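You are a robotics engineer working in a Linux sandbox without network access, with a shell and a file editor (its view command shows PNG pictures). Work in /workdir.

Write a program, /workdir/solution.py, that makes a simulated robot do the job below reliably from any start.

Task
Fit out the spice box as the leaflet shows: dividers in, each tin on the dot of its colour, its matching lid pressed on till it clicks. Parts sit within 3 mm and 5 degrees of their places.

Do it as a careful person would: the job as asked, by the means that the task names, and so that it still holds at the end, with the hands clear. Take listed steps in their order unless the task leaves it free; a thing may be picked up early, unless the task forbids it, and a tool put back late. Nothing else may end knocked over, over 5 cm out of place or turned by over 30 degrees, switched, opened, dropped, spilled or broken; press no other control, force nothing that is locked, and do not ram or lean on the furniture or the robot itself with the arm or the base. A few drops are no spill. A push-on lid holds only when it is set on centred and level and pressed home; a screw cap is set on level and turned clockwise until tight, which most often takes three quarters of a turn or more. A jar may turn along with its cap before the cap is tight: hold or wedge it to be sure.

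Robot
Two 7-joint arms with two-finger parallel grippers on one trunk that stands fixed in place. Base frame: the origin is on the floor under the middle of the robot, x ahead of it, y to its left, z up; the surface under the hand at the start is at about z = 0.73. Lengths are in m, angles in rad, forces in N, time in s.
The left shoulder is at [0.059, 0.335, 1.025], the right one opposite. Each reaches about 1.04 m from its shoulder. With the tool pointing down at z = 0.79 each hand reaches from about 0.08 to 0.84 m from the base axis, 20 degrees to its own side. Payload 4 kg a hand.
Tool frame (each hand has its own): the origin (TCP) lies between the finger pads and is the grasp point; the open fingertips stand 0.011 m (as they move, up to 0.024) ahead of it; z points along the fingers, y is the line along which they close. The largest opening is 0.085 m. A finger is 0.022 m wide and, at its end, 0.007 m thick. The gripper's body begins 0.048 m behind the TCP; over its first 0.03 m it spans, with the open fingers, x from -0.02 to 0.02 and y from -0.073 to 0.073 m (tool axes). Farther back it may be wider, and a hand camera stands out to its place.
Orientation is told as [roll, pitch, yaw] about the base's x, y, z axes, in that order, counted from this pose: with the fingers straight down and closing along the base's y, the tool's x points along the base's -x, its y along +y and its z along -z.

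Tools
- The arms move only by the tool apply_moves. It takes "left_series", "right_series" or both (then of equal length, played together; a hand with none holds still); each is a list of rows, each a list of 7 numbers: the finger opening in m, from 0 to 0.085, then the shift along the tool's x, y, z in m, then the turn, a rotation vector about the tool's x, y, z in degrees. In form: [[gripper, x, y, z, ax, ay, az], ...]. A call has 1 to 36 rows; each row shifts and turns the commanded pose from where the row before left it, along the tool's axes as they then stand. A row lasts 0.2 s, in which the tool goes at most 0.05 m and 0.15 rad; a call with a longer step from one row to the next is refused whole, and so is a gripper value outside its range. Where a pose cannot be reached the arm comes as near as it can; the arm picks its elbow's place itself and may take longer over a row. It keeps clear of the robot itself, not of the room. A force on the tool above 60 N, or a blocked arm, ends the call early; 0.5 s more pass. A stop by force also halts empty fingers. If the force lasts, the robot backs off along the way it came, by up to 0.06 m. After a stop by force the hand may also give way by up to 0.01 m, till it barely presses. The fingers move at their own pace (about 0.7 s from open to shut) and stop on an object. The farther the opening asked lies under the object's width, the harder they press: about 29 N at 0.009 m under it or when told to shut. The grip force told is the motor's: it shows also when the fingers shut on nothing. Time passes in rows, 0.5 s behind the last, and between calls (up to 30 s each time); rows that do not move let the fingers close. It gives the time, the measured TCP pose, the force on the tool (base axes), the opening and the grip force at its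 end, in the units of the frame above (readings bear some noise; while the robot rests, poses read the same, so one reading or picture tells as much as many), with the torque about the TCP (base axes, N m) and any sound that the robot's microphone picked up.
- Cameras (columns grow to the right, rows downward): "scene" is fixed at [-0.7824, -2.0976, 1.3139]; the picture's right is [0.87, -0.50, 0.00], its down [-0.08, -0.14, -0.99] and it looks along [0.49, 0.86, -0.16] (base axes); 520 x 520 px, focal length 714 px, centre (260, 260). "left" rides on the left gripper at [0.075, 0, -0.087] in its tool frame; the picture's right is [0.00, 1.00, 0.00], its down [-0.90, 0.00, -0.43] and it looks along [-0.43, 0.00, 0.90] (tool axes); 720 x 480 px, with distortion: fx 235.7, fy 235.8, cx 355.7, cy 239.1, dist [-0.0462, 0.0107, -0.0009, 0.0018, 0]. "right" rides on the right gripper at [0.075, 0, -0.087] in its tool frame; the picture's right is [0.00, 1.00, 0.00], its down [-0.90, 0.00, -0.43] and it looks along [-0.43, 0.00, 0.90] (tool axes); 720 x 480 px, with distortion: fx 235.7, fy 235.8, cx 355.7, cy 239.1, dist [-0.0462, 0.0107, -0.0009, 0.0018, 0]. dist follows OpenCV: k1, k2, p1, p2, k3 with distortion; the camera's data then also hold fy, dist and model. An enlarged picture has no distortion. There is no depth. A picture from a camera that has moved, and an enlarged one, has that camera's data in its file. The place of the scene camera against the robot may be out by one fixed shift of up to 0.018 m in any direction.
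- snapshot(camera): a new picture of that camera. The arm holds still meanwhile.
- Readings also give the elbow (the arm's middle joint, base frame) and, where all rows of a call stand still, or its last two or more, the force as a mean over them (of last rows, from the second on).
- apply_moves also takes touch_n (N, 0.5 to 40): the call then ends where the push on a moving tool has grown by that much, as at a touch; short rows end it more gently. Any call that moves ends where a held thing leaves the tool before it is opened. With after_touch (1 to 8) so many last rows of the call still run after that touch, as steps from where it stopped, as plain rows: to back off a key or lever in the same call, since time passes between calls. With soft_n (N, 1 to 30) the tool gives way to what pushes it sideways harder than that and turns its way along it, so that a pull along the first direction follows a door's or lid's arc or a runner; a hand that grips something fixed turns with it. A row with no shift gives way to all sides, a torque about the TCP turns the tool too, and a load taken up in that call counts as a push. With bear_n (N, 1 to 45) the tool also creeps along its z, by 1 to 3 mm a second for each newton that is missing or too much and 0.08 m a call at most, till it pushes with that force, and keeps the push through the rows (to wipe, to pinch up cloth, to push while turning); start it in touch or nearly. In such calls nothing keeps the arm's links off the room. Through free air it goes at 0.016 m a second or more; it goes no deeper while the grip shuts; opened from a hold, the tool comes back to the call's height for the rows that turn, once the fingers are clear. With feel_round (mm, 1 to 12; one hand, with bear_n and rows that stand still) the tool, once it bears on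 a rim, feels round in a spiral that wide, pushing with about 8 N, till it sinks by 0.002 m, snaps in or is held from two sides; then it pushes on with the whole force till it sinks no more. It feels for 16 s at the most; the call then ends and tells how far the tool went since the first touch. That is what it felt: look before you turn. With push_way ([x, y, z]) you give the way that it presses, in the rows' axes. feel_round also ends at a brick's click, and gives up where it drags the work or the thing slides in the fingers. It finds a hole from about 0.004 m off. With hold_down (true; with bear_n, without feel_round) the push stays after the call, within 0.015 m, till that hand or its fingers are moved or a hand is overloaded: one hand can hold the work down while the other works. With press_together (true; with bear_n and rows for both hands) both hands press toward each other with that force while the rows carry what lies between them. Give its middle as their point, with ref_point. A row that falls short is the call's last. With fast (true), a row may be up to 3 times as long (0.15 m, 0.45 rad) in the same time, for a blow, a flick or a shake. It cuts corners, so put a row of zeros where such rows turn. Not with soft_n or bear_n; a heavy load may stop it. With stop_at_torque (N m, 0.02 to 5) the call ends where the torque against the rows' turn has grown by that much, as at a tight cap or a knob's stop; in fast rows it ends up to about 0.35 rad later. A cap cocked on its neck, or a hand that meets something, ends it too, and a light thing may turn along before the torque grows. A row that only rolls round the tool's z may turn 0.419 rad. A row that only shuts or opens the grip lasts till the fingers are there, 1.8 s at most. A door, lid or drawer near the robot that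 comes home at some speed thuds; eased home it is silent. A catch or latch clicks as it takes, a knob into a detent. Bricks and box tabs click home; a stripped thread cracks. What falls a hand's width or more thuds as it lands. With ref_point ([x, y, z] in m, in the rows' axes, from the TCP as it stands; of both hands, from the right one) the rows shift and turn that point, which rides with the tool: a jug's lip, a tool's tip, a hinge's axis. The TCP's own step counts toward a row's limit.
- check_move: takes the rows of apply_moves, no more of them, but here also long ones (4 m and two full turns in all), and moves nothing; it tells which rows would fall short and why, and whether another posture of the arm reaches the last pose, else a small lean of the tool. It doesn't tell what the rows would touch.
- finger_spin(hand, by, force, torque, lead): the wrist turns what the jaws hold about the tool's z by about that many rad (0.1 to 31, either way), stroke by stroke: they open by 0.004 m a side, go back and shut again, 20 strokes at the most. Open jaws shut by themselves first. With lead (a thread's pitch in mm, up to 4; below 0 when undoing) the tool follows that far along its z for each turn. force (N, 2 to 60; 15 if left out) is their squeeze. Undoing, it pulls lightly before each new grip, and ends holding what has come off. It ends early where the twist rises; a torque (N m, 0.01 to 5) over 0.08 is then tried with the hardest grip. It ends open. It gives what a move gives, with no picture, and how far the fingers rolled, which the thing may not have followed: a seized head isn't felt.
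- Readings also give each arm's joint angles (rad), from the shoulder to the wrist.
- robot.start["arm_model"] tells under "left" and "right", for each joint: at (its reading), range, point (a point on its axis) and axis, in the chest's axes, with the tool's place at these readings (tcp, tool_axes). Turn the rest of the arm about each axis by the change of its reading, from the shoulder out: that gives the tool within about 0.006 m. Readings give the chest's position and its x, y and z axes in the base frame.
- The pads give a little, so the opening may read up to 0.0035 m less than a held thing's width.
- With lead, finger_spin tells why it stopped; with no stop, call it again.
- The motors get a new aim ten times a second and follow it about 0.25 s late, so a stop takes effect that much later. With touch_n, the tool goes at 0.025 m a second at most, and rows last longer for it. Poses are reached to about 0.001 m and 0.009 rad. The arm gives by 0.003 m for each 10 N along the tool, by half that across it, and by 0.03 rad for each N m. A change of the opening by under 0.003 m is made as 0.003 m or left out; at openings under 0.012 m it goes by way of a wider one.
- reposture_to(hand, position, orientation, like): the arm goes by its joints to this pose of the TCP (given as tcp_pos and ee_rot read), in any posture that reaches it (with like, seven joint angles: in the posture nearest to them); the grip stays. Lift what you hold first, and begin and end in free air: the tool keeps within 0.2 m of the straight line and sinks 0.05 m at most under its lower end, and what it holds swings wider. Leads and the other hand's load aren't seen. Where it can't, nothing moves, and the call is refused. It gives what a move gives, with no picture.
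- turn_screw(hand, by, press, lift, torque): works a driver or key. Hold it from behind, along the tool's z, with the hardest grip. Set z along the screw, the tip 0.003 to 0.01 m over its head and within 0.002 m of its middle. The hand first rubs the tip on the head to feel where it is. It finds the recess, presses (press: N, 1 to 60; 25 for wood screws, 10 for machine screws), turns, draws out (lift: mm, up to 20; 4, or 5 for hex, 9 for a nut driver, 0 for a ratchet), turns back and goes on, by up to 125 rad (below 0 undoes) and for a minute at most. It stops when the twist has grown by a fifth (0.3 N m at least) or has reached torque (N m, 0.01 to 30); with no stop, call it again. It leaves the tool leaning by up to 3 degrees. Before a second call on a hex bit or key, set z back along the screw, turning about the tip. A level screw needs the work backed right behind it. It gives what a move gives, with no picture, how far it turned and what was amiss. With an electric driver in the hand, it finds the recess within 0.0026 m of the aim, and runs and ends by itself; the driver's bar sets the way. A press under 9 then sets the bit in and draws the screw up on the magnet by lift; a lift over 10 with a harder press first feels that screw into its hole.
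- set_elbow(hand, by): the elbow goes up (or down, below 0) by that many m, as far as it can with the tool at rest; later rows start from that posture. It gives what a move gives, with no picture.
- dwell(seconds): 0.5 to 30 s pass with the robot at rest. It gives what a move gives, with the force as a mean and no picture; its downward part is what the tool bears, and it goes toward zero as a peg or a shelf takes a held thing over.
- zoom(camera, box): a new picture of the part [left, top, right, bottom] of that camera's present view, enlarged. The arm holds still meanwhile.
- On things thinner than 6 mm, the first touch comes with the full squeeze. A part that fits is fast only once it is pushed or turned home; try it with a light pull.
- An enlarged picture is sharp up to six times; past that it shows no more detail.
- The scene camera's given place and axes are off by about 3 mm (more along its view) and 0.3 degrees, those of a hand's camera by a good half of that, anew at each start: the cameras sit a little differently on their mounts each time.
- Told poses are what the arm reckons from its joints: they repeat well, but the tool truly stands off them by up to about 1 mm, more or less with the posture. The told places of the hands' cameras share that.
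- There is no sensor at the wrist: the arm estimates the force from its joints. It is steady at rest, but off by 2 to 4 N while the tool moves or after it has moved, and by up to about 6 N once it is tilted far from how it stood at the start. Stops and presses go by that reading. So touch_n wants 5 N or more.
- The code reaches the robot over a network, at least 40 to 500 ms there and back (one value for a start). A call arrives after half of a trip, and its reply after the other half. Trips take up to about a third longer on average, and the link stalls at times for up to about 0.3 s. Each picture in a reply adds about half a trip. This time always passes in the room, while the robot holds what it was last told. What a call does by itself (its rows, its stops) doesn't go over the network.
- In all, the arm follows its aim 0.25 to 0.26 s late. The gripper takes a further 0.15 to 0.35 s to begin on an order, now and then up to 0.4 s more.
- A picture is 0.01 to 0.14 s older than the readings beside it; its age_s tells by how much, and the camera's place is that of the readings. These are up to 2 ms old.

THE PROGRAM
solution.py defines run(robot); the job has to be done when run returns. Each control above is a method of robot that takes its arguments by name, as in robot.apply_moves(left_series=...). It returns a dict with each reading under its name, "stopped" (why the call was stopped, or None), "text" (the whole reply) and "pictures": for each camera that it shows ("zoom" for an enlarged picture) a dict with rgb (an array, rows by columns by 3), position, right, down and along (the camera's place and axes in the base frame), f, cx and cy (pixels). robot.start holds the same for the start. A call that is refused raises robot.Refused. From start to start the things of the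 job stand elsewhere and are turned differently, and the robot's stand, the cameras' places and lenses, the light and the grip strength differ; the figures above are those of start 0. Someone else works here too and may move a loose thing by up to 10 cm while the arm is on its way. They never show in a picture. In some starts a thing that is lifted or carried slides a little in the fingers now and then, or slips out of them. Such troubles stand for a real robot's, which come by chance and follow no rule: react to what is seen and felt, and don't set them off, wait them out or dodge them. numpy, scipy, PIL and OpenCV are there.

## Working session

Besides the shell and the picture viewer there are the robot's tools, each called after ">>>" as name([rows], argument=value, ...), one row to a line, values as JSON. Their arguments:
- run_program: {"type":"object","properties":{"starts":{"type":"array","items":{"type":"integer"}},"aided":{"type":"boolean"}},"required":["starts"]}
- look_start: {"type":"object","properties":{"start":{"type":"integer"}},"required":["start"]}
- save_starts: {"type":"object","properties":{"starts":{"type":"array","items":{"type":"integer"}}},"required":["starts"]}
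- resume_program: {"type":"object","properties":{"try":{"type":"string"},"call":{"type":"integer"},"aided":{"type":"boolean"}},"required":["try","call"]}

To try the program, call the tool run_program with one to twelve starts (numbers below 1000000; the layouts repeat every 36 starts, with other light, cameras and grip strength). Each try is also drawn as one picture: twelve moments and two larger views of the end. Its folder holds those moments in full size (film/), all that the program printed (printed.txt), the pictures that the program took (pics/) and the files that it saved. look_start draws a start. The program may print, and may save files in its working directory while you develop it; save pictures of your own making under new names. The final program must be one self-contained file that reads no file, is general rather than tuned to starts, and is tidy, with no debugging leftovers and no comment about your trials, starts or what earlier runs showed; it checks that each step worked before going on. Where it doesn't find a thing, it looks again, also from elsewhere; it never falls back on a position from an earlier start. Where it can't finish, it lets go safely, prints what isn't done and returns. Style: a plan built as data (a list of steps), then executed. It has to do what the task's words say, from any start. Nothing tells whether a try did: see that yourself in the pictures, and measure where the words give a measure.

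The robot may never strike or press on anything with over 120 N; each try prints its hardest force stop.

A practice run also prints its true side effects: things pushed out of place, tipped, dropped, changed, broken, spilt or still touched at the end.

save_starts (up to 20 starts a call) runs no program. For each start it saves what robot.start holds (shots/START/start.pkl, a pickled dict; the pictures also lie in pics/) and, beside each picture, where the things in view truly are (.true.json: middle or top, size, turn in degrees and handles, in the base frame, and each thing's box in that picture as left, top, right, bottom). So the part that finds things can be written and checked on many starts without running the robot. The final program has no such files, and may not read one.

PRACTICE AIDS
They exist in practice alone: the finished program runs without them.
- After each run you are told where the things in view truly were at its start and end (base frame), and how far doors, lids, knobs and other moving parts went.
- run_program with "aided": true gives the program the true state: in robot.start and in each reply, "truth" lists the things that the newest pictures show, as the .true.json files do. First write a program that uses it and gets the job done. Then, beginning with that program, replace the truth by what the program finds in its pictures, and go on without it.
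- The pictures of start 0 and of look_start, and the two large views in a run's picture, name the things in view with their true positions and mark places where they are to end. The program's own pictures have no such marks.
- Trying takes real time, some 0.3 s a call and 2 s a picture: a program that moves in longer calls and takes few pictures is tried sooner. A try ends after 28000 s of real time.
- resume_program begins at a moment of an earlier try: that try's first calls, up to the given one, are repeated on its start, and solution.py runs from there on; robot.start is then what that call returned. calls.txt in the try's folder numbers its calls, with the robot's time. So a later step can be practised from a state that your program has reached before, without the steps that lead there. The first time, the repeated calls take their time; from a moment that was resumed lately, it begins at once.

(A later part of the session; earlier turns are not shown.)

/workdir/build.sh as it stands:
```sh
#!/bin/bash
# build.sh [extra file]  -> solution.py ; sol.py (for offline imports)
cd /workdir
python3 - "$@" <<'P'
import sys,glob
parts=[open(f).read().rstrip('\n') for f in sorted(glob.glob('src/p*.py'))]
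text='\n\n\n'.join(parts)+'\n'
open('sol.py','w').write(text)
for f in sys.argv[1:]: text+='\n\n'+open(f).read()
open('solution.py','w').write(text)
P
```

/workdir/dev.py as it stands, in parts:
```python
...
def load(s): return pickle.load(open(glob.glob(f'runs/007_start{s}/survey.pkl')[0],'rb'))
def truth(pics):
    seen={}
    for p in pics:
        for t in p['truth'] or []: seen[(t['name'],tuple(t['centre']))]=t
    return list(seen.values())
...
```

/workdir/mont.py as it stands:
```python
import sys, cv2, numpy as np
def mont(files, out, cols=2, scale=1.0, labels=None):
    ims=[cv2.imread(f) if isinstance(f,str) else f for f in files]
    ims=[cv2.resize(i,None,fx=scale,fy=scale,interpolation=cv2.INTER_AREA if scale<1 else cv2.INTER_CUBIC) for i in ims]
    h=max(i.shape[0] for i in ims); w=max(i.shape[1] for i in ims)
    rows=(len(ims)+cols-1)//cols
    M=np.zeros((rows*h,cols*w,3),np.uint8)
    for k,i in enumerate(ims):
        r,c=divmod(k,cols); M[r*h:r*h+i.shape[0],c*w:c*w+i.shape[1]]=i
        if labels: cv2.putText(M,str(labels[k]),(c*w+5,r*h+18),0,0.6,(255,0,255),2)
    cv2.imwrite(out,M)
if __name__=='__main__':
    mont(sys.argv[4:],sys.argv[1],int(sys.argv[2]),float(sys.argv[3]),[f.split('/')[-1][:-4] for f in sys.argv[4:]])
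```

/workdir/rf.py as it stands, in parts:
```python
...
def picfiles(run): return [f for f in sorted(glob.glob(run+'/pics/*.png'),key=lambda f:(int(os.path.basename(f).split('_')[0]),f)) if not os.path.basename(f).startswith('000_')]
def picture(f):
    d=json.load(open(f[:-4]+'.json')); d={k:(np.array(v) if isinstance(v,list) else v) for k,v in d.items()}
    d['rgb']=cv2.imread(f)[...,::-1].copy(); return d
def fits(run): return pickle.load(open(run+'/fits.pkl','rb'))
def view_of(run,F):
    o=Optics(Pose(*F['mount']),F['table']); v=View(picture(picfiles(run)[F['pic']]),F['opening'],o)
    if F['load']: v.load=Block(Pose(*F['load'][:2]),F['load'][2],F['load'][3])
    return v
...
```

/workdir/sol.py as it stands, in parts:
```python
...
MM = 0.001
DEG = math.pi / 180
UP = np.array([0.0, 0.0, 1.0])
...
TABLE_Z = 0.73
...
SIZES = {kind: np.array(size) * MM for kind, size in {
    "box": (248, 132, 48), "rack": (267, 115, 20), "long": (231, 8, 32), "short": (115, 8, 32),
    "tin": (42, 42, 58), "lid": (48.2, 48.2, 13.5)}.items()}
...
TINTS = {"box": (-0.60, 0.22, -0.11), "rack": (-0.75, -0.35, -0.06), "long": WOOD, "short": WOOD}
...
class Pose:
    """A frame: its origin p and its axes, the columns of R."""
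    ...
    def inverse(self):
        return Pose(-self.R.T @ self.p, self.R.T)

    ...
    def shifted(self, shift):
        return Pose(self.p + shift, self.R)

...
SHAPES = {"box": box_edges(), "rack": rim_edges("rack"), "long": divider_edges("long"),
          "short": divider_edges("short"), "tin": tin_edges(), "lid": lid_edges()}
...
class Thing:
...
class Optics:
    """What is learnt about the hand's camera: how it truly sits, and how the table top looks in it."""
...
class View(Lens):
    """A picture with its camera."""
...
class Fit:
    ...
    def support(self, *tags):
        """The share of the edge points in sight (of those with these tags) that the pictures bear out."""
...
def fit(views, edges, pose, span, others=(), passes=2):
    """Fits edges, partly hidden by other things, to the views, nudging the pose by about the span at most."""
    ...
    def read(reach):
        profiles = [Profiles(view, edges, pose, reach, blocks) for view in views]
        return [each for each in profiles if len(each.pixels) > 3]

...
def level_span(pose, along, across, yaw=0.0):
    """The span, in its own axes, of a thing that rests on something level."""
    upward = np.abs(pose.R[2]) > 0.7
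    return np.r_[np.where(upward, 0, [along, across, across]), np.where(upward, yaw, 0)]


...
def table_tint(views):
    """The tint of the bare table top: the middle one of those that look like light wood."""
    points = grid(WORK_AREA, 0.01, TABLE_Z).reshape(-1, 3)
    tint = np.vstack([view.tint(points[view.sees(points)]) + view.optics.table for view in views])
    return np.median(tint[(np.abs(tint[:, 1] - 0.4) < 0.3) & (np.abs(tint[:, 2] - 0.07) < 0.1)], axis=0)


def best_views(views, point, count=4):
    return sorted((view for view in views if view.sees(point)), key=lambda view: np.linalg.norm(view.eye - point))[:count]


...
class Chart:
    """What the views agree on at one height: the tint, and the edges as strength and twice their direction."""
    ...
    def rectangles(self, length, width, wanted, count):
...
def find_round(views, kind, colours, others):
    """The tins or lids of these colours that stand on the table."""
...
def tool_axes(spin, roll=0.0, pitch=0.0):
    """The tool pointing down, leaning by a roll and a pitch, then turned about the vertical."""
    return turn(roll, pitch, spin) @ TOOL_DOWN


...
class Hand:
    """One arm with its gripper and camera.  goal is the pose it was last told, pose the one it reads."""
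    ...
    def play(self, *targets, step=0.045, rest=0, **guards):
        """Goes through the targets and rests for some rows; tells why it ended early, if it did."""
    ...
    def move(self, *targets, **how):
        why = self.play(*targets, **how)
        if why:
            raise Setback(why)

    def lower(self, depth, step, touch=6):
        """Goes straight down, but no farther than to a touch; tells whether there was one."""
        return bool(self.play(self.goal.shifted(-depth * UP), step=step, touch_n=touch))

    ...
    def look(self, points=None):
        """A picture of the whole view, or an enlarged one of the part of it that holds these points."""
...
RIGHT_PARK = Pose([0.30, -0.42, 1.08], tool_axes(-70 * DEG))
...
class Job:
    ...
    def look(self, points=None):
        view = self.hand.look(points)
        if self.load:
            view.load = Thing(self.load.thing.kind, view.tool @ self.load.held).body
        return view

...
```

View /workdir/view/a.png

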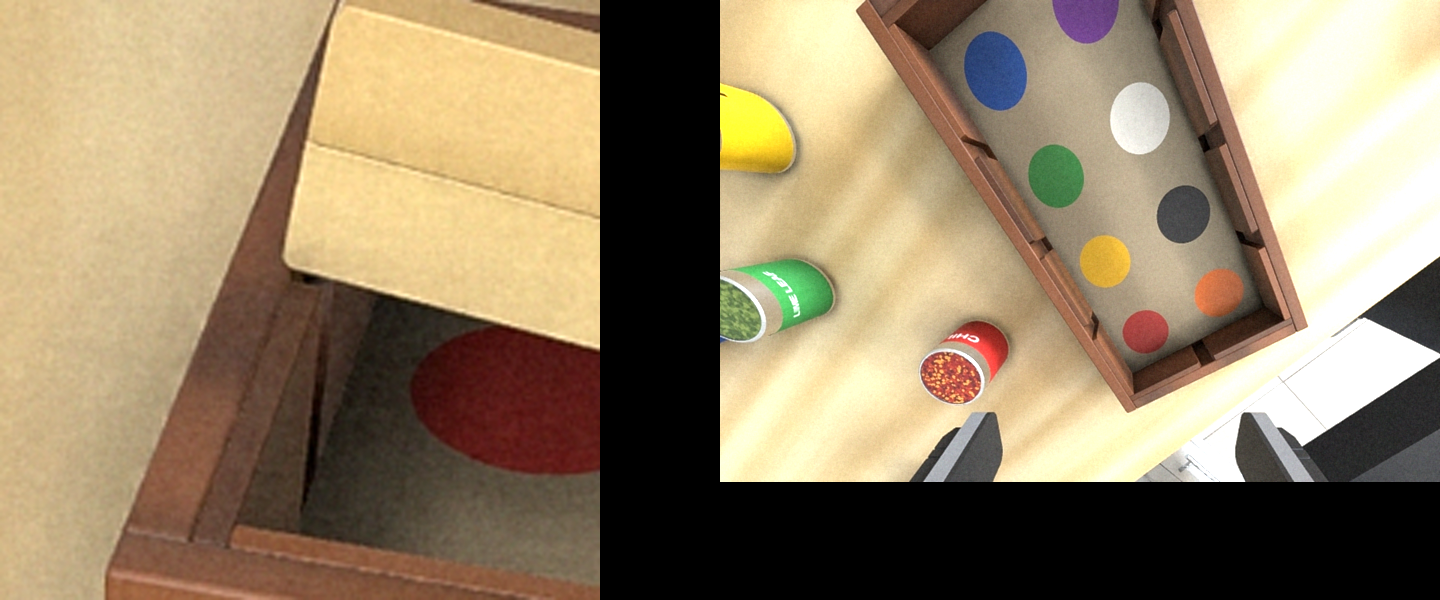

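```bash
cd /workdir && cat > t15.py <<'E'
from rf import *
for run in sorted(glob.glob('runs/013_start*')):
    FF=fits(run); seen=set(); n=0
    if not FF: continue
    print(run,'mount',FF[0]['mount'][0]*1000,Rotation.from_matrix(FF[0]['mount'][1]).as_rotvec(degrees=True))
    for F in FF:
        if F['kind']!='long' or F['who']=='sight' or F['pic'] in seen or n>2: continue
        seen.add(F['pic']); v=view_of(run,F); n+=1
        if F['who']=='learn_load': base=v.tool.inverse()@Pose(*F['pose'])
        P=v.tool@base
        r=fit([v],SHAPES['long'],P,(2*MM,1.5*MM,0.9*MM,0,.4*DEG,1*DEG)); e=P.inverse()@r.pose
        print('  ',F['pic'],F['who'][:5],'sgn',round(base.R[0,0]),e.p*1000,Rotation.from_matrix(e.R).as_rotvec(degrees=True),f'{r.support():.2f}')
E
python3 t15.py; for s in 0 8 7; do echo S$s; grep -E "lower 40|== |settle" runs/013_start$s/log.txt | grep -B1 -E "lower 40|==" | grep -v "^--" | head -16 | cut -c1-110; done
```

```text
runs/013_start0 mount [ 0.49 -0.39 -0.07] [-0.04 -0.02 -0.01]
   20 learn sgn 1 [ 0.19 -0.06  0.64] [-0.    0.13  0.03] 0.71
   21 <gene sgn 1 [-0.04 -0.    0.23] [0.   0.31 0.01] 0.80
   23 <gene sgn 1 [-1.02 -0.14  0.42] [-0.   -0.89  0.  ] 0.61
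runs/013_start2 mount [-0.61  0.6   2.99] [-0.11  0.11  0.05]
   20 learn sgn 1 [ 0.44  0.14 -0.46] [-0.    0.29  0.04] 0.72
   21 <gene sgn 1 [-0.01  0.2  -1.05] [-0.    0.42  0.  ] 0.77
   23 <gene sgn 1 [ 0.09  0.16 -0.84] [ 0.    0.57 -0.06] 0.75
runs/013_start3 mount [ 3.21  1.04 -4.03] [-0.02 -0.05 -0.02]
   20 learn sgn -1 [-1.11  0.19  1.03] [ 0.    0.13 -0.13] 0.80
   21 <gene sgn -1 [-0.9   0.25  0.61] [ 0.    0.15 -0.06] 0.87
   23 <gene sgn -1 [-0.92  0.4   0.71] [0.   0.02 0.06] 0.90
runs/013_start4 mount [ 0.71 -0.14  0.  ] [0.09 0.12 0.05]
   20 learn sgn 1 [-0.05 -0.04  0.51] [ 0.    0.05 -0.22] 0.72
   21 <gene sgn 1 [-0.14  0.03  0.29] [ 0.    0.2  -0.17] 0.75
   23 <gene sgn 1 [-0.13 -0.13  0.27] [ 0.    0.24 -0.06] 0.73
runs/013_start6 mount [ 0.46 -0.11 -4.58] [0.05 0.07 0.03]
   20 learn sgn -1 [-0.98  0.08  1.01] [-0.    0.26  0.08] 0.78
   21 <gene sgn -1 [-0.81  0.17  0.78] [-0.    0.18  0.11] 0.77
   23 <gene sgn -1 [-0.58  0.25  0.48] [-0.   -0.07  0.16] 0.73
runs/013_start7 mount [ 0.07  1.22 -2.47] [-0.06 -0.02 -0.01]
   20 learn sgn -1 [-0.58 -0.13  1.38] [ 0.    0.17 -0.04] 0.79
   21 <gene sgn -1 [-0.68 -0.04  1.46] [ 0.    0.34 -0.03] 0.79
   23 <gene sgn -1 [0.5  0.05 0.19] [ 0.   -0.39 -0.11] 0.68
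runs/013_start8 mount [-0.21  1.11  3.7 ] [-0.05  0.02  0.01]
   20 learn sgn 1 [0.74 0.17 1.  ] [ 0.    0.01 -0.08] 0.71
   21 <gene sgn 1 [0.05 0.25 0.15] [ 0.    0.29 -0.1 ] 0.72
   23 <gene sgn 1 [0.12 0.08 0.22] [-0.    0.33  0.06] 0.68
S0
[39 57s] == long divider
[57 95s]    settle n=3 err=0.28 dz=0.2
[58 99s]    lower 40 touched=True went=37.0 drift=[ 0.3 -0.7] F=[-0.1  1.2  1.7] w=8.1/0.0
[62 104s] == short divider
[83 130s]    settle n=5 err=0.96 dz=-0.1
[84 133s]    lower 40 touched=True went=18.4 drift=[ 0.2 -0.1] F=[0.7 0.9 0.7] w=8.1/0.0
[93 140s]    settle n=1 err=0.35 dz=-0.4
[94 143s]    lower 40 touched=True went=20.1 drift=[ 0.1 -0.3] F=[-0.5  0.1  1.2] w=8.1/0.0
[107 156s]    settle n=5 err=0.91 dz=0.3
[108 157s]    lower 40 touched=True went=6.6 drift=[-0.7 -0.4] F=[0.7 1.7 0.8] w=8.1/0.0
[119 167s]    settle n=3 err=0.41 dz=-0.3
[120 170s]    lower 40 touched=True went=22.5 drift=[ 0.  -0.4] F=[-0.5  0.7  0. ] w=8.1/0.0
[122 173s] == short divider
[130 179s]    settle n=2 err=0.34 dz=0.3
[131 184s]    lower 40 touched=True went=36.8 drift=[ 0.2 -0.7] F=[-0.2  1.5  3.4] w=8.1/0.0
[135 188s] == short divider
S8
[39 52s] == long divider
[56 86s]    settle n=1 err=0.22 dz=-0.3
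[57 90s]    lower 40 touched=True went=36.0 drift=[0.2 0.1] F=[-0.4  0.5  2.1] w=8.0/0.0
[61 94s] == short divider
[82 121s]    settle n=5 err=0.69 dz=0.2
[83 126s]    lower 40 touched=True went=36.1 drift=[0.6 0.5] F=[0.8 0.7 2.8] w=8.0/0.0
[87 130s] == short divider
[106 149s]    settle n=3 err=0.38 dz=-0.2
[107 150s]    lower 40 touched=True went=7.1 drift=[-0.2  0.2] F=[-1.6  0.6 -0.6] w=8.0/0.0
[116 157s]    settle n=1 err=0.39 dz=0.6
[117 158s]    lower 40 touched=True went=6.3 drift=[ 0.1 -0.3] F=[-0.2  0.5  0.9] w=8.0/0.0
[128 167s]    settle n=3 err=0.41 dz=0.6
[129 168s]    lower 40 touched=True went=6.5 drift=[-0.1  0.4] F=[0.8 0.  0.1] w=8.0/0.0
[138 174s]    settle n=1 err=0.26 dz=-0.2
[139 176s]    lower 40 touched=True went=5.2 drift=[ 0.4 -0.2] F=[-0.2  0.9  1.9] w=8.0/0.0
[141 178s] == short divider
S7
[39 55s] == long divider
[57 94s]    settle n=2 err=0.29 dz=-0.2
[58 97s]    lower 40 touched=True went=17.2 drift=[0.9 0. ] F=[ 2.8 -1.8  1.9] w=8.0/0.0
[71 109s]    settle n=5 err=0.35 dz=0.3
[72 112s]    lower 40 touched=True went=20.7 drift=[-0.3  0.6] F=[ 0.3 -0.7  3. ] w=8.0/0.0
[85 125s]    settle n=5 err=1.06 dz=-0.2
[86 128s]    lower 40 touched=True went=18.5 drift=[-0.5  0.5] F=[ 0.  -0.4  1.1] w=8.0/0.0
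[95 135s]    settle n=1 err=0.39 dz=-0.3
[96 137s]    lower 40 touched=True went=14.2 drift=[ 0.9 -0.9] F=[ 1.2 -0.2  1.5] w=8.0/0.0
[98 140s] == long divider
[105 145s]    settle n=1 err=0.44 dz=-0.2
[106 147s]    lower 40 touched=True went=14.4 drift=[ 0.5 -0.4] F=[ 0.7 -1.3  1.3] w=8.0/0.0
[114 153s]    settle n=0 err=0.38 dz=-0.4
[115 156s]    lower 40 touched=True went=18.4 drift=[ 0.2 -0.1] F=[0.6 0.7 2.3] w=8.0/0.0
[128 169s]    settle n=5 err=0.47 dz=-0.0
[129 171s]    lower 40 touched=True went=17.8 drift=[-0.2 -0.2] F=[0.3 0.1 1.3] w=8.0/0.0
```

```bash
cd /workdir && f(){ grep -v cand runs/013_start$1/log.txt | awk -F'[][ ]' -v a=$2 -v b=$3 '$2>=a && $2<=b' | cut -c1-150; }; f 8 87 108; python3 rf.py runs/013_start8 view/a.png 31 32 34 35:0
```

```text
[87 130s]    fit sight short pic30 d=[-1.99 -0.29  3.38] r=[0.   1.12 0.  ] sup=1.00 top=1.00 even=1.00 n=62
[87 130s]    MISPLACED short divider 4.93 [-0.29  1.99  3.38]
[87 130s] == short divider
[88 130s]    choice 4 cost 3.0 at [628.66 604.75 769.47] ang [-148.26    0.      0.  ] open 24
[90 132s]    fit sight short pic31 d=[-0.31 -0.5   0.  ] r=[ 0.    0.   -0.07] sup=0.87 top=1.00 even=0.80 n=70
[92 134s]    settle n=1 err=0.74 dz=-0.0
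[93 137s]    lower 60 touched=False went=59.7 drift=[-0.2  0.5] F=[0.2 0.5 1.1] w=23.5/24.0
[94 139s]    grip -4 -> 8.0
[95 139s]       TRUE held short divider off(tool) [ 1.81 -0.97 -0.01] tilt 0/0.1 yaw 32.0/31.8
[95 139s]    fit learn_load short pic32 d=[ 0.87 -0.3  -0.48] r=[ 0.   -0.32  0.4 ] sup=0.77 top=0.80 even=0.78 n=56
[98 141s]       TRUE held short divider off(tool) [ 2.6  -0.89  0.45] tilt 0/0.1 yaw 32.0/32.1
[98 141s]    fit <genexpr> short pic33 d=[-0.03 -0.   -0.01] r=[ 0.    0.02 -0.  ] sup=0.62 top=0.80 even=0.69 n=56
[98 141s]    fit <genexpr> short pic33 d=[-0.88 -0.05  1.5 ] r=[-0.   -0.41  0.  ] sup=0.95 top=0.78 even=0.88 n=55
[99 141s]    choice 1 cost 0.2 at [587.41 398.56 785.86] ang [179.6    0.    -0.11] open 16
[101 144s]       TRUE held short divider off(tool) [ 2.02 -1.07 -0.8 ] tilt 0/0.0 yaw 0.0/0.3
[101 144s]    fit sight box pic34 d=[-0.5   0.12  0.  ] r=[ 0.    0.   -0.04] sup=0.96 top=0.90 even=0.95 n=280
[102 144s]       TRUE held short divider off(tool) [ 1.84 -1.03 -0.17] tilt 0/0.0 yaw 0.0/0.3
[102 144s]    fit <genexpr> short pic35 d=[ 0.03 -0.    0.03] r=[-0.   -0.04 -0.  ] sup=0.64 top=0.80 even=0.70 n=56
[102 144s]    fit <genexpr> short pic35 d=[ 0.83 -0.11  6.56] r=[-0.    3.01  0.  ] sup=0.96 top=0.80 even=0.90 n=48
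[106 149s]    settle n=3 err=0.38 dz=-0.2
[107 150s]    lower 40 touched=True went=7.1 drift=[-0.2  0.2] F=[-1.6  0.6 -0.6] w=8.0/0.0
```

View /workdir/view/a.png

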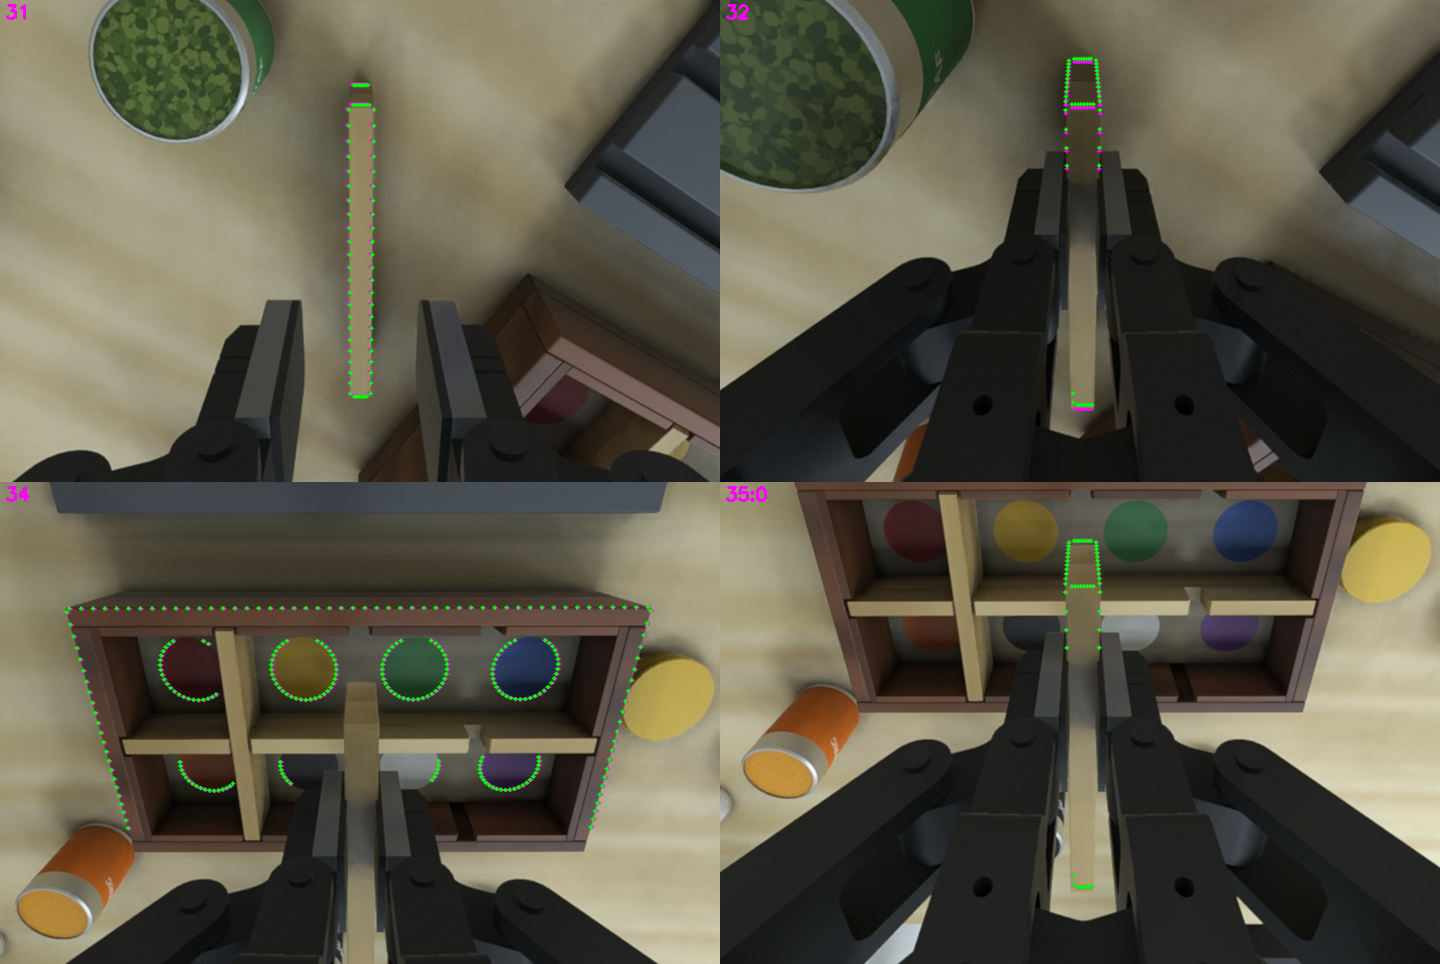

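```bash
cd /workdir && cat > x3.py <<'E'
def run(robot):
    np.set_printoptions(precision=1,suppress=True)
    L=Hand(robot,'left'); L.grip=0
    z0=L.pose.p[2]; c=L.pose
    L.look()
    for r in (1.5,2.5,3.5):
        L.goal=c=Pose([*c.p[:2],L.pose.p[2]],c.R)
        out=[]
        for k in range(9):
            a=k*math.pi/4
            L.move(c.shifted(np.array([r*math.cos(a),r*math.sin(a),-1.0-0.25*k])*MM),rest=1)
            out.append(f'{(L.pose.p-c.p)*1000}{L.force[2]:.0f}')
        L.move(c.shifted(-3*MM*UP),rest=1)
        print(r,' '.join(out))
        t=L.lower(0.035,step=2.5*MM); print(' z',round(L.pose.p[2]*1000,1),'went',round((z0-L.pose.p[2])*1000,1))
        if L.pose.p[2]<0.7875: break
E
./build.sh x3.py
```

```text
(no output)
```

>>> resume_program(try="013_start7", call=58)

```text
start 7: the program ran to its end; ended at 132 s after 35 calls; force stops 0; side effects: sb long is still touched; picture: runs/015_start7/film.png
truly, at the start (base frame, m): spice box middle [0.485, 0.278, 0.754], turned -15.0 degrees; long divider middle [0.781, 0.3, 0.754], turned -90.0 degrees; short divider middle [0.884, 0.627, 0.746], turned 9.0 degrees; short divider middle [0.68, 0.114, 0.746], turned -93.0 degrees; short divider middle [0.706, 0.254, 0.746], turned 109.0 degrees; red tin middle [0.488, 0.431, 0.759], turned 54.0 degrees; yellow tin middle [0.668, 0.411, 0.759], turned 28.0 degrees; green tin middle [0.608, 0.485, 0.759], turned -30.0 degrees; blue tin middle [0.652, 0.559, 0.759], turned 145.0 degrees; orange tin middle [0.752, 0.619, 0.759], turned 49.0 degrees; black tin middle [0.79, 0.699, 0.759], turned 35.0 degrees; white tin middle [0.739, 0.498, 0.759], turned -129.0 degrees; purple tin middle [0.429, 0.588, 0.759],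 turned -96.0 degrees; red lid middle [0.418, 0.053, 0.737], turned 160.0 degrees; yellow lid middle [0.761, 0.113, 0.737], turned 46.0 degrees; green lid middle [0.75, -0.085, 0.737], turned 84.0 degrees
truly, at the end (base frame, m): spice box middle [0.485, 0.278, 0.754], turned -15.0 degrees; long divider middle [0.484, 0.278, 0.778], turned -15.0 degrees; short divider middle [0.884, 0.627, 0.746], turned 9.0 degrees; red tin middle [0.488, 0.431, 0.759], turned 54.0 degrees; yellow tin middle [0.668, 0.411, 0.759], turned 28.0 degrees; green tin middle [0.608, 0.485, 0.759], turned -30.0 degrees; blue tin middle [0.652, 0.559, 0.759], turned 145.0 degrees; purple tin middle [0.429, 0.588, 0.759], turned -96.0 degrees; red lid middle [0.418, 0.053, 0.737], turned 160.0 degrees; green lid middle [0.75, -0.085, 0.737], turned 84.0 degrees; orange lid middle [0.503, 0.086, 0.737], turned -100.0 degrees; black lid middle [0.671, -0.05, 0.737], turned -62.0 degrees; white lid middle [0.814, 0.026, 0.737], turned -30.0 degrees; purple lid middle [0.484, -0.071, 0.737], turned 88.0 degrees; divider holder middle [0.822, 0.3, 0.739], turned -90.0 degrees
1.5 [-0.4  0.7 -0.8]2 [-0.5  0.9 -0.7]2 [-0.6  1.  -0.7]3 [-0.7  0.9 -0.7]3 [-0.8  0.9 -0.6]2 [-0.9  0.3 -1.7]3 [-0.8  0.2 -2.2]3 [-0.8  0.1 -2.1]4 [-0.7  0.3 -2.3]4
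 z 799.8 went 4.4
2.5 [-0.8  0.5 -0.1]4 [-0.7  0.9 -0.1]4 [-0.7  1.  -0.1]5 [-0.8  1.   0. ]5 [-0.9  0.8  0. ]4 [-1.1  0.1  0.1]4 [-1.  -0.1  0. ]7 [-1.  -0.2  0. ]8 [-0.9 -0.   0. ]8
 z 800.0 went 4.2
3.5 [-0.8  0.5 -0.1]5 [-0.7  0.9  0.1]5 [-0.7  1.1  0.1]6 [-0.9  1.   0.1]4 [-1.2  0.5  0.2]4 [-2.4  0.1  0. ]6 [-1.2 -0.9 -0.1]8 [-1.  -0.8 -0.2]9 [-0.9 -0.6 -0.3]10
 z 800.0 went 4.2
```

>>> resume_program(try="013_start8", call=107)

```text
start 8: the program ran to its end; ended at 163 s after 13 calls; force stops 0; side effects: sb cross0 is still touched; picture: runs/016_start8/film.png
truly, at the start (base frame, m): spice box middle [0.561, 0.4, 0.754], turned -90.0 degrees; long divider middle [0.681, 0.4, 0.754], turned -90.0 degrees; short divider middle [0.606, 0.591, 0.746], turned 32.0 degrees; short divider middle [0.721, 0.326, 0.754], turned -90.0 degrees; short divider middle [0.761, 0.4, 0.754], turned -90.0 degrees; red tin middle [0.337, 0.767, 0.759], turned 83.0 degrees; yellow tin middle [0.827, 0.676, 0.759], turned 116.0 degrees; green tin middle [0.641, 0.673, 0.759], turned -14.0 degrees; blue tin middle [0.546, 0.743, 0.759], turned -80.0 degrees; orange tin middle [0.459, 0.573, 0.759], turned -30.0 degrees; black tin middle [0.396, 0.433, 0.759], turned 8.0 degrees; white tin middle [0.371, 0.694, 0.759], turned -83.0 degrees; purple tin middle [0.74, 0.619, 0.759], turned 67.0 degrees; red lid middle [0.532, 0.151, 0.737], turned -60.0 degrees; yellow lid middle [0.571, 0.231, 0.737], turned 168.0 degrees; green lid middle [0.739, 0.019, 0.737], turned -97.0 degrees
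truly, at the end (base frame, m): spice box middle [0.561, 0.4, 0.754], turned -90.0 degrees; long divider middle [0.561, 0.4, 0.762], turned -90.0 degrees; short divider middle [0.561, 0.4, 0.762], turned 0.0 degrees; short divider middle [0.561, 0.458, 0.762], turned 0.0 degrees; short divider middle [0.761, 0.4, 0.754], turned -90.0 degrees; red tin middle [0.337, 0.767, 0.759], turned 83.0 degrees; yellow tin middle [0.827, 0.676, 0.759], turned 116.0 degrees; green tin middle [0.641, 0.673, 0.759], turned -14.0 degrees; blue tin middle [0.546, 0.743, 0.759], turned -80.0 degrees; orange tin middle [0.459, 0.573, 0.759], turned -30.0 degrees; black tin middle [0.396, 0.433, 0.759], turned 8.0 degrees; white tin middle [0.371, 0.694, 0.759], turned -83.0 degrees; purple tin middle [0.74, 0.619, 0.759], turned 67.0 degrees; red lid middle [0.532, 0.151, 0.737], turned -60.0 degrees; yellow lid middle [0.571, 0.231, 0.737], turned 168.0 degrees; green lid middle [0.739, 0.019, 0.737], turned -97.0 degrees
1.5 [-0.9 -0.  -0.9]1 [-0.9  0.1 -1. ]0 [-1.1  0.4 -1. ]-0 [-2.   0.2 -1.4]1 [-2.1 -0.1 -1.3]0 [-2.  -0.4 -1.9]1 [-1.9 -0.5 -2. ]1 [-1.2 -0.4 -2.5]1 [-0.9 -0.2 -2.7]1
 z 786.6 went 28.2
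```

>>> resume_program(try="013_start0", call=84)

```text
start 0: the program ran to its end; ended at 146 s after 13 calls; force stops 0; side effects: sb cross0 is still touched; picture: runs/017_start0/film.png
truly, at the start (base frame, m): spice box middle [0.491, 0.35, 0.754], turned 15.0 degrees; long divider middle [0.672, 0.312, 0.754], turned -92.0 degrees; short divider middle [0.715, 0.384, 0.754], turned -92.0 degrees; short divider middle [0.741, 0.59, 0.746], turned -82.0 degrees; short divider middle [0.632, 0.088, 0.746], turned 86.0 degrees; red tin middle [0.568, 0.73, 0.759], turned -144.0 degrees; yellow tin middle [0.466, 0.74, 0.759], turned 131.0 degrees; green tin middle [0.439, 0.493, 0.759], turned -11.0 degrees; blue tin middle [0.665, 0.673, 0.759], turned -39.0 degrees; orange tin middle [0.527, 0.519, 0.759], turned 113.0 degrees; black tin middle [0.313, 0.555, 0.759], turned 39.0 degrees; white tin middle [0.403, 0.588, 0.759], turned 141.0 degrees; purple tin middle [0.636, 0.587, 0.759], turned -28.0 degrees; red lid middle [0.57, 0.08, 0.737], turned -173.0 degrees; yellow lid middle [0.736, 0.101, 0.737], turned -101.0 degrees; green lid middle [0.402, 0.101, 0.737], turned 14.0 degrees
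truly, at the end (base frame, m): spice box middle [0.491, 0.35, 0.754], turned 15.0 degrees; long divider middle [0.491, 0.35, 0.762], turned -165.0 degrees; short divider middle [0.435, 0.336, 0.762], turned -75.0 degrees; short divider middle [0.741, 0.59, 0.746], turned -82.0 degrees; short divider middle [0.632, 0.088, 0.746], turned 86.0 degrees; red tin middle [0.568, 0.73, 0.759], turned -144.0 degrees; yellow tin middle [0.466, 0.74, 0.759], turned 131.0 degrees; orange tin middle [0.527, 0.519, 0.759], turned 113.0 degrees; black tin middle [0.313, 0.555, 0.759], turned 39.0 degrees; white tin middle [0.403, 0.588, 0.759], turned 141.0 degrees; purple tin middle [0.636, 0.587, 0.759], turned -28.0 degrees; red lid middle [0.57, 0.08, 0.737], turned -173.0 degrees; yellow lid middle [0.736, 0.101, 0.737], turned -101.0 degrees; green lid middle [0.402, 0.101, 0.737], turned 14.0 degrees; blue lid middle [0.779, -0.012, 0.737], turned 41.0 degrees; orange lid middle [0.467, 0.203, 0.737], turned 152.0 degrees
1.5 [ 0.9 -0.1 -0.8]2 [ 0.9 -0.1 -0.9]2 [ 0.7  0.  -0.6]1 [ 0.4 -0.1 -0.5]1 [-0.1 -0.4 -0.9]2 [ 0.  -0.5 -1.3]3 [ 0.  -0.6 -1.3]2 [ 0.8 -1.2 -2.5]2 [ 1.  -0.3 -2.3]2
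 z 785.9 went 17.9
```

```bash
cd /workdir && cat > x3.py <<'E'
def run(robot):
    np.set_printoptions(precision=2,suppress=True,linewidth=200)
    L=Hand(robot,'left'); Hand(robot,'right').play(RIGHT_PARK); L.grip=0.008
    pts=np.array([[.086,0,.04],[-.144,0,.04]])
    rng=np.random.default_rng(1)
    def err(t): return np.linalg.norm((t(pts)-L.pose(pts))[:,:2],axis=1).max()*1000
    def trim(t,g,dz):
        tw=Rotation.from_matrix(t.R@L.pose.R.T).as_rotvec(); m=pts.mean(0)
        ax=Rotation.from_rotvec(g*tw).as_matrix()@L.goal.R
        pl=L.goal(m)+g*(t(m)-L.pose(m))-dz*UP
        L.move(Pose(pl-ax@m,ax),rest=1)
    res={k:[] for k in 'ABC'}
    for i in range(8):
        T=Pose([rng.uniform(.42,.6),rng.uniform(.22,.42),.90],tool_axes(rng.uniform(-270,-90)*DEG))
        for m in 'ABC':
            L.move(T.shifted(np.array([.05,.1,.08])),T.shifted(.06*UP),rest=1); L.look()
            if m=='A':
                L.move(T,rest=2); e=[err(T)]
                for k in range(7): trim(T,.9,0); e.append(err(T))
            else:
                dz=2*MM if m=='B' else 1*MM
                L.move(T.shifted(7*dz*UP),rest=1); e=[err(T)]
                for k in range(7,0,-1): trim(T.shifted(k*dz*UP),.9 if m=='B' else .7,dz); e.append(err(T))
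            for k in range(2): L.lower(4*MM,step=2*MM,touch=8); e.append(err(T))
            res[m].append(e)
    for m in res: print(m,'mean',np.mean(res[m],0),'\n  max',np.max(res[m],0))
E
./build.sh x3.py
```

```text
(no output)
```

>>> run_program(starts=[7], aided=true)

```text
start 7: the program ran to its end; ended at 336 s after 292 calls; force stops 0; side effects: none; picture: runs/018_start7/film.png
truly, at the start (base frame, m): spice box middle [0.485, 0.278, 0.754], turned -15.0 degrees; long divider middle [0.781, 0.3, 0.754], turned -90.0 degrees; short divider middle [0.884, 0.627, 0.746], turned 9.0 degrees; short divider middle [0.68, 0.114, 0.746], turned -93.0 degrees; short divider middle [0.706, 0.254, 0.746], turned 109.0 degrees; red tin middle [0.488, 0.431, 0.759], turned 54.0 degrees; yellow tin middle [0.668, 0.411, 0.759], turned 28.0 degrees; green tin middle [0.608, 0.485, 0.759], turned -30.0 degrees; blue tin middle [0.652, 0.559, 0.759], turned 145.0 degrees; orange tin middle [0.752, 0.619, 0.759], turned 49.0 degrees; black tin middle [0.79, 0.699, 0.759], turned 35.0 degrees; white tin middle [0.739, 0.498, 0.759], turned -129.0 degrees; purple tin middle [0.429, 0.588, 0.759], turned -96.0 degrees; red lid middle [0.418, 0.053, 0.737], turned 160.0 degrees; yellow lid middle [0.761, 0.113, 0.737], turned 46.0 degrees; green lid middle [0.75, -0.085, 0.737], turned 84.0 degrees
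truly, at the end (base frame, m): spice box middle [0.485, 0.278, 0.754], turned -15.0 degrees; long divider middle [0.781, 0.3, 0.754], turned -90.0 degrees; short divider middle [0.884, 0.627, 0.746], turned 9.0 degrees; short divider middle [0.68, 0.114, 0.746], turned -93.0 degrees; short divider middle [0.706, 0.254, 0.746], turned 109.0 degrees; red tin middle [0.488, 0.431, 0.759], turned 54.0 degrees; yellow tin middle [0.668, 0.411, 0.759], turned 28.0 degrees; green tin middle [0.608, 0.485, 0.759], turned -30.0 degrees; blue tin middle [0.652, 0.559, 0.759], turned 145.0 degrees; white tin middle [0.739, 0.498, 0.759], turned -129.0 degrees; purple tin middle [0.429, 0.588, 0.759], turned -96.0 degrees; red lid middle [0.418, 0.053, 0.737], turned 160.0 degrees; yellow lid middle [0.761, 0.113, 0.737], turned 46.0 degrees; green lid middle [0.75, -0.085, 0.737], turned 84.0 degrees; orange lid middle [0.503, 0.086, 0.737], turned -100.0 degrees; black lid middle [0.671, -0.05, 0.737], turned -62.0 degrees
A mean [1.63 0.52 0.58 0.69 0.61 0.41 0.7  0.61 0.81 0.76] 
  max [2.2  0.83 1.19 1.1  1.11 0.95 1.32 1.18 1.48 1.58]
B mean [1.94 0.57 0.69 0.52 0.65 0.5  0.47 0.53 0.51 0.57] 
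  max [3.27 1.25 1.23 1.04 1.26 1.07 0.76 0.99 0.99 1.4 ]
C mean [1.83 0.69 0.66 0.57 0.52 0.59 0.55 0.44 0.49 0.53] 
  max [2.64 1.16 0.9  0.85 1.02 0.94 0.91 0.83 0.83 1.08]
```

```bash
cd /workdir && f(){ grep -v cand runs/013_start$1/log.txt | awk -F'[][ ]' -v a=$2 -v b=$3 '$2>=a && $2<=b' | cut -c1-130; }; echo S3; f 3 100 113 | grep -E "TRUE|lower"; f 3 525 535;  echo S0; f 0 186 200 | grep -E "TRUE|lower"; echo S2; f 2 256 264; grep -E "genexpr" runs/013_start[0-6]/log.txt | grep -E " (tin|lid) " | awk -F'd=\\[' '{split($2,a,"]"); split(a[1],v," "); m=sqrt(v[1]^2+v[3]^2); if(m>0.8) print substr($0,10,140)}' | head
```

```text
S3
[104 162s]    lower 60 touched=False went=59.6 drift=[0.1 0.1] F=[1.  0.2 0.7] w=23.6/24.0
[106 164s]       TRUE held short divider off(tool) [-1.03 -0.31 -0.  ] tilt 0/0.2 yaw 96.0/95.5
[109 168s]       TRUE held short divider off(tool) [-1.25 -0.43 -0.79] tilt 0/0.2 yaw 96.0/95.5
[112 172s]       TRUE held short divider off(tool) [ 0.25 -1.24  1.73] tilt 3/0.3 yaw 179.0/179.1
[113 172s]       TRUE held short divider off(tool) [-0.2  -0.88  1.72] tilt 3/0.0 yaw 179.0/179.0
[526 751s]    fit sight lid pic135 d=[ 0.59 -0.21  0.  ] r=[0. 0. 0.] sup=0.88 top=1.00 even=0.77 n=112
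[526 751s]    MISPLACED black lid 0.71 [-0.71 -0.04 -0.  ]
[526 751s] == orange lid
[527 751s]    choice 34 cost 6.0 at [704.42 -20.94 754.31] ang [150.   0.   6.] open 64
[529 755s]    fit sight lid pic136 d=[-0.78 -0.22  0.  ] r=[0. 0. 0.] sup=0.98 top=0.99 even=0.97 n=102
[532 759s]    settle n=2 err=0.51 dz=0.0
[533 762s]    lower 60 touched=False went=60.6 drift=[-0.5  0.5] F=[ 0.1  0.7 -0.1] w=64.8/64.2
[534 764s]    grip 36 -> 36.9
[534 764s] SETBACK Lost the fingers did not close on the orange lid
[535 766s]    grip 56 -> 56.7
S0
[191 254s]    lower 60 touched=False went=60.6 drift=[-0.5  0.1] F=[-2.   1.1  4.3] w=24.0/24.0
[193 256s]       TRUE held short divider off(tool) [-0.64  0.26  0.11] tilt 7/6.0 yaw -82.0/98.2
[196 259s]       TRUE held short divider off(tool) [-0.91 -0.82 -0.6 ] tilt 6/6.1 yaw -82.0/98.5
[199 262s]       TRUE held short divider off(tool) [-0.76  0.22  2.13] tilt 3/0.0 yaw -76.0/104.6
[200 262s]       TRUE held short divider off(tool) [-0.59 -0.8   1.93] tilt 3/0.0 yaw -76.0/104.6
S2
[257 357s]    fit sight tin pic78 d=[-0.65 -0.59  0.  ] r=[0. 0. 0.] sup=0.97 top=0.96 even=0.98 n=174
[257 357s]    MISPLACED white tin 0.87 [-0.04 -0.87  0.  ]
[257 357s] == black tin
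[258 357s]    choice 44 cost 0.0 at [517.58 712.05 790.43] ang [-135.    0.    0.] open 58
[260 360s]    fit sight tin pic79 d=[ 0.09 -0.22  0.  ] r=[0. 0. 0.] sup=0.97 top=0.96 even=0.98 n=182
[262 362s]    settle n=1 err=0.69 dz=0.8
[263 365s]    lower 60 touched=True went=41.8 drift=[0.4 0. ] F=[1.3 1.  1.9] w=58.3/58.0
[263 365s] SETBACK Lost the fingers met something on their way down
[264 366s] survey from pic 80
start3/log.txt:[157 238s]    fit <genexpr> tin pic48 d=[-0.9   0.    1.71] r=[ 0.  -0.1 -0. ] sup=0.91 top=0.87 even=0.94 n=191
start3/log.txt:[382 553s]    fit <genexpr> lid pic108 d=[ 0.63 -0.05 -1.33] r=[-0.   -2.97  0.  ] sup=0.99 top=1.00 even=0.98 n=116
start3/log.txt:[441 638s]    fit <genexpr> lid pic120 d=[-0.79  0.01 -1.63] r=[  0.   -14.64   0.  ] sup=0.84 top=0.84 even=0.84 n=70
start3/log.txt:[445 642s]    fit <genexpr> lid pic122 d=[-0.83 -0.02 -1.57] r=[ -0.   -14.67   0.  ] sup=0.84 top=0.84 even=0.84 n=70
start4/log.txt:[409 595s]    fit <genexpr> lid pic113 d=[-0.42  0.03  0.8 ] r=[0.   1.43 0.  ] sup=0.89 top=0.83 even=0.93 n=119
start4/log.txt:[501 729s]    fit <genexpr> lid pic129 d=[-0.25 -0.14  1.04] r=[ 0.   3.3 -0. ] sup=0.89 top=0.82 even=0.94 n=117
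start4/log.txt:[505 732s]    fit <genexpr> lid pic131 d=[-0.14  0.02  0.89] r=[0.   2.89 0.  ] sup=0.89 top=0.87 even=0.90 n=114
start6/log.txt:[377 493s]    fit <genexpr> lid pic108 d=[ 0.49 -0.08 -0.9 ] r=[-0.   -1.57  0.  ] sup=0.94 top=0.94 even=0.94 n=118
start6/log.txt:[381 496s]    fit <genexpr> lid pic110 d=[ 0.46 -0.03 -1.09] r=[ 0.   -2.65 -0.  ] sup=0.96 top=0.97 even=0.95 n=118
start6/log.txt:[503 644s]    fit <genexpr> lid pic132 d=[-0.9  -0.04 -0.42] r=[ -0.   -11.02  -0.  ] sup=0.90 top=0.90 even=0.90 n=72
```

```bash
cd /workdir && python3 - <<'E'
from rf import *
T=pickle.load(open('runs/013_start3/truth.pkl','rb'))
last=None
for pic,ts in T:
    for t in ts:
        if t['name']=='orange lid':
            k=(t['centre'],t['yaw'],t['tilt'])
            if k!=last or pic>134: print(pic,k)
            last=k
f3=picfiles('runs/013_start3'); f2=picfiles('runs/013_start2')
mont([f3[136],f3[150],f2[79],f3[120]],'view/a.png',2,0.8)
E
grep "TRUE MOVED" runs/013_start*/log.txt | head
```

```text
runs/013_start4/log.txt:[395 578s]       TRUE MOVED green tin [0.59, 0.322, 0.775]->[0.59, 0.324, 0.775] tilt 0 yaw 92.0->92.0
```

View /workdir/view/a.png

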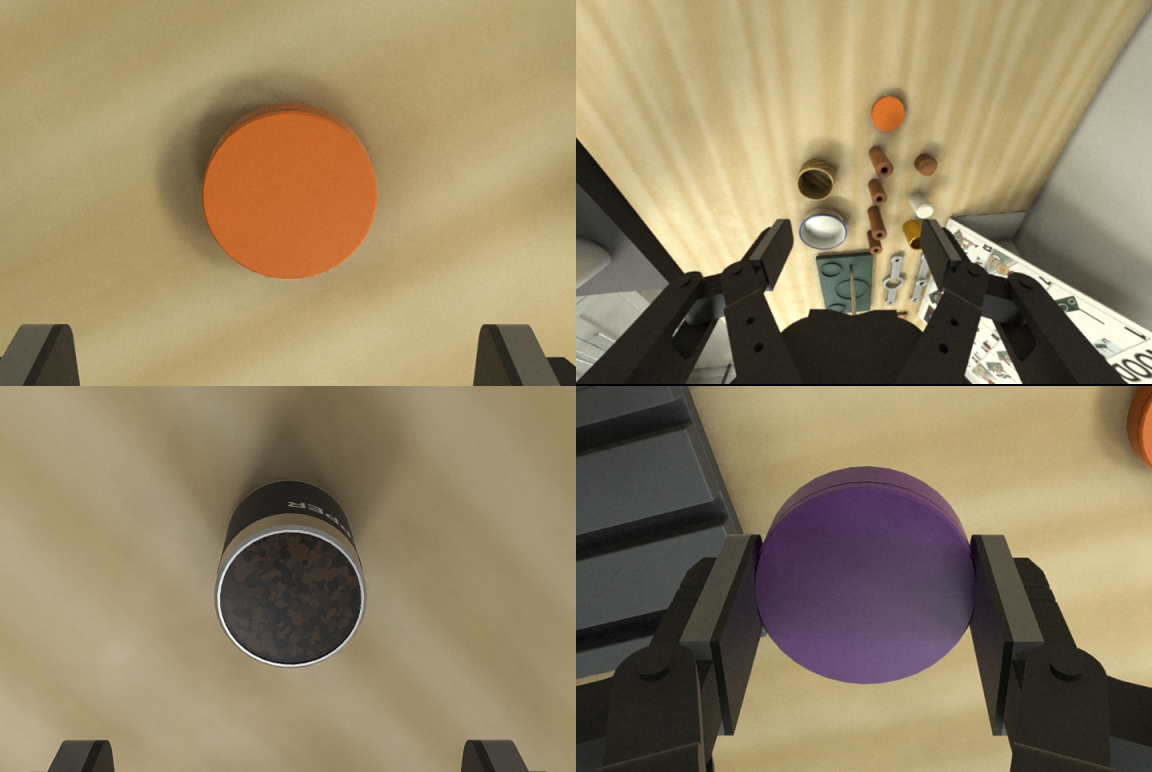

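```bash
cd /workdir && python3 - <<'E'
from rf import *
f3=picfiles('runs/013_start3'); F=fits('runs/013_start3')[-1]
o=Optics(Pose(*F['mount']),F['table'])
vs=[View(picture(f),.085,o) for f in f3[137:152]]
print([t.pose.p*1000 for t in find_round(vs,'lid',['orange'],[])], F['out'][0]*1000)
vs=[View(picture(f),.085,o) for f in picfiles('runs/013_start5')[:15]]
o.mount=Pose(); o.table=table_tint(vs); print(o.table)
L,W,H=SIZES['box']
for sc,P in Chart(vs,TABLE_Z+H).rectangles(L,W,TINTS['box'],3):
    P=P.shifted(-H/2*UP); near=best_views(vs,P.p)
    r=fit(near,SHAPES['box'],P,level_span(P,4*MM,4*MM,2*DEG),[Thing('box',P)])
    print(sc,P.p,P.yaw/DEG,r.support('top'),r.support('dot'))
    for v in near:
        r=fit([v],SHAPES['box'],P,level_span(P,4*MM,4*MM,2*DEG),[Thing('box',P)]); print('   ',r.pose.p*1000,r.support('top'),r.support('dot'))
    break
E
sed -n 525,536p runs/013_start3/calls.txt | tr '\n' ';'
```

```text
[array([644.15, -99.1 , 736.75])] [705.06 -21.99 736.75]
[4.97 0.33 0.09]
0.42885637 [0.57 0.29 0.75] 90.10223677597492 0.3440634863472839 0.38683812711782295
    [569.65 293.57 754.  ] 0.14250876179973793 0.646875
    [565.62 292.86 754.  ] 0.13413429770096222 0.7510204081632653
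    [573.83 293.15 754.  ] 0.07417707235342141 0.7023809523809523
    [570.04 298.61 754.  ] 0.3884640796084518 0.8736059479553904
525 750.6 s apply_moves;526 750.8 s zoom;527 751.1 s check_move;528 754.6 s apply_moves;529 754.8 s zoom;530 756.1 s apply_moves;531 757.5 s apply_moves;532 758.8 s apply_moves;533 762.2 s apply_moves;534 764.1 s apply_moves;535 765.8 s apply_moves;536 767.7 s apply_moves;
```

```bash
cd /workdir && f(){ grep -v cand runs/013_start$1/log.txt | awk -F'[][ ]' -v a=$2 -v b=$3 '$2>=a && $2<=b' | cut -c1-130; }; f 4 374 396 | grep -vE "genexpr|TRUE held"; cat > misp.py <<'E'
import sys,re,numpy as np
np.set_printoptions(precision=1,suppress=True,linewidth=200)
for d in sys.argv[1:]:
    t=open(d+'/log.txt').read()
    g=lambda k:np.array([float(x) for x in re.findall(r'MISPLACED \w+ %s (\S+)'%k,t)])
    print(d[5:],'tins',g('tin'),'lids',g('lid'))
E
python3 misp.py runs/013_start[346]; grep -h -A1 "heard: snap" runs/013_start[346]/log.txt | grep -o "F \[.*" | awk '{print $NF}' | tr -d ']' | tr '\n' ' '
```

```text
[374 548s]    fit sight tin pic106 d=[-0.17 -0.57  0.  ] r=[0. 0. 0.] sup=0.99 top=0.99 even=1.00 n=145
[381 557s]    settle n=5 err=0.51 dz=-0.7
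[382 560s]    lower 18 touched=True went=13.8 drift=[-0.3  0.7] F=[ 1.  -0.1  0.7] w=47.5/36.2
[383 562s]    grip 56 -> 56.9
[387 568s]       press tip [589.68 321.33 813.25] F [2. 0. 1.]
[387 568s]    settle n=0 err=1.26 dz=-0.6
[388 570s]    lower 9 touched=True went=5.0 drift=[0.5 0. ] F=[0.5 0.8 1.5] w=0.0/0.0
[389 571s]       press tip [590.07 321.31 808.05] F [0.6 0.3 7.4]
[390 572s]       press tip [590.5  321.44 807.85] F [-0.5  0.4 12.1]
[391 574s]       press tip [590.99 321.66 807.56] F [-0.6  0.2 16.7]
[392 575s]    NEWS apply_moves ['heard: snap']
[392 575s]       press tip [590.26 321.6  806.76] F [ 0.1  1.4 19.5]
[395 578s]       TRUE MOVED green tin [0.59, 0.322, 0.775]->[0.59, 0.324, 0.775] tilt 0 yaw 92.0->92.0
[395 578s]    fit sight lid pic108 d=[ 1.22 -0.54  0.  ] r=[0. 0. 0.] sup=0.98 top=0.99 even=0.98 n=112
[395 578s]    MISPLACED green lid 2.42 [-2.4  -0.32 -0.  ]
[395 578s] == yellow lid
[396 578s]    choice 42 cost 0.0 at [307.42 184.88 753.48] ang [150.   0.   0.] open 64
013_start3 tins [0.9 0.4 0.7 0.7 1.  0.4 0.5 0.6] lids [0.4 0.4 0.6 1.  0.5 0.6 0.7]
013_start4 tins [0.6 1.1 0.7 1.4 0.1 0.9 0.3 1. ] lids [0.4 2.4 1.  1.5 1.3 0.4 1.2 1.3]
013_start6 tins [0.3 0.3 1.1 0.7 0.8 0.6 0.4 0.7] lids [0.6 1.3 0.3 1.4 0.3 0.4 1.1 0.9]
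 17.4 17.7 17.9 20.1 18.9 20.5 22.1 19.5 19.4 18.4 22.5 21.1 21.3 20.6 18.5 20.7 19.7 21.9 21.4 20.8 21.6 
```

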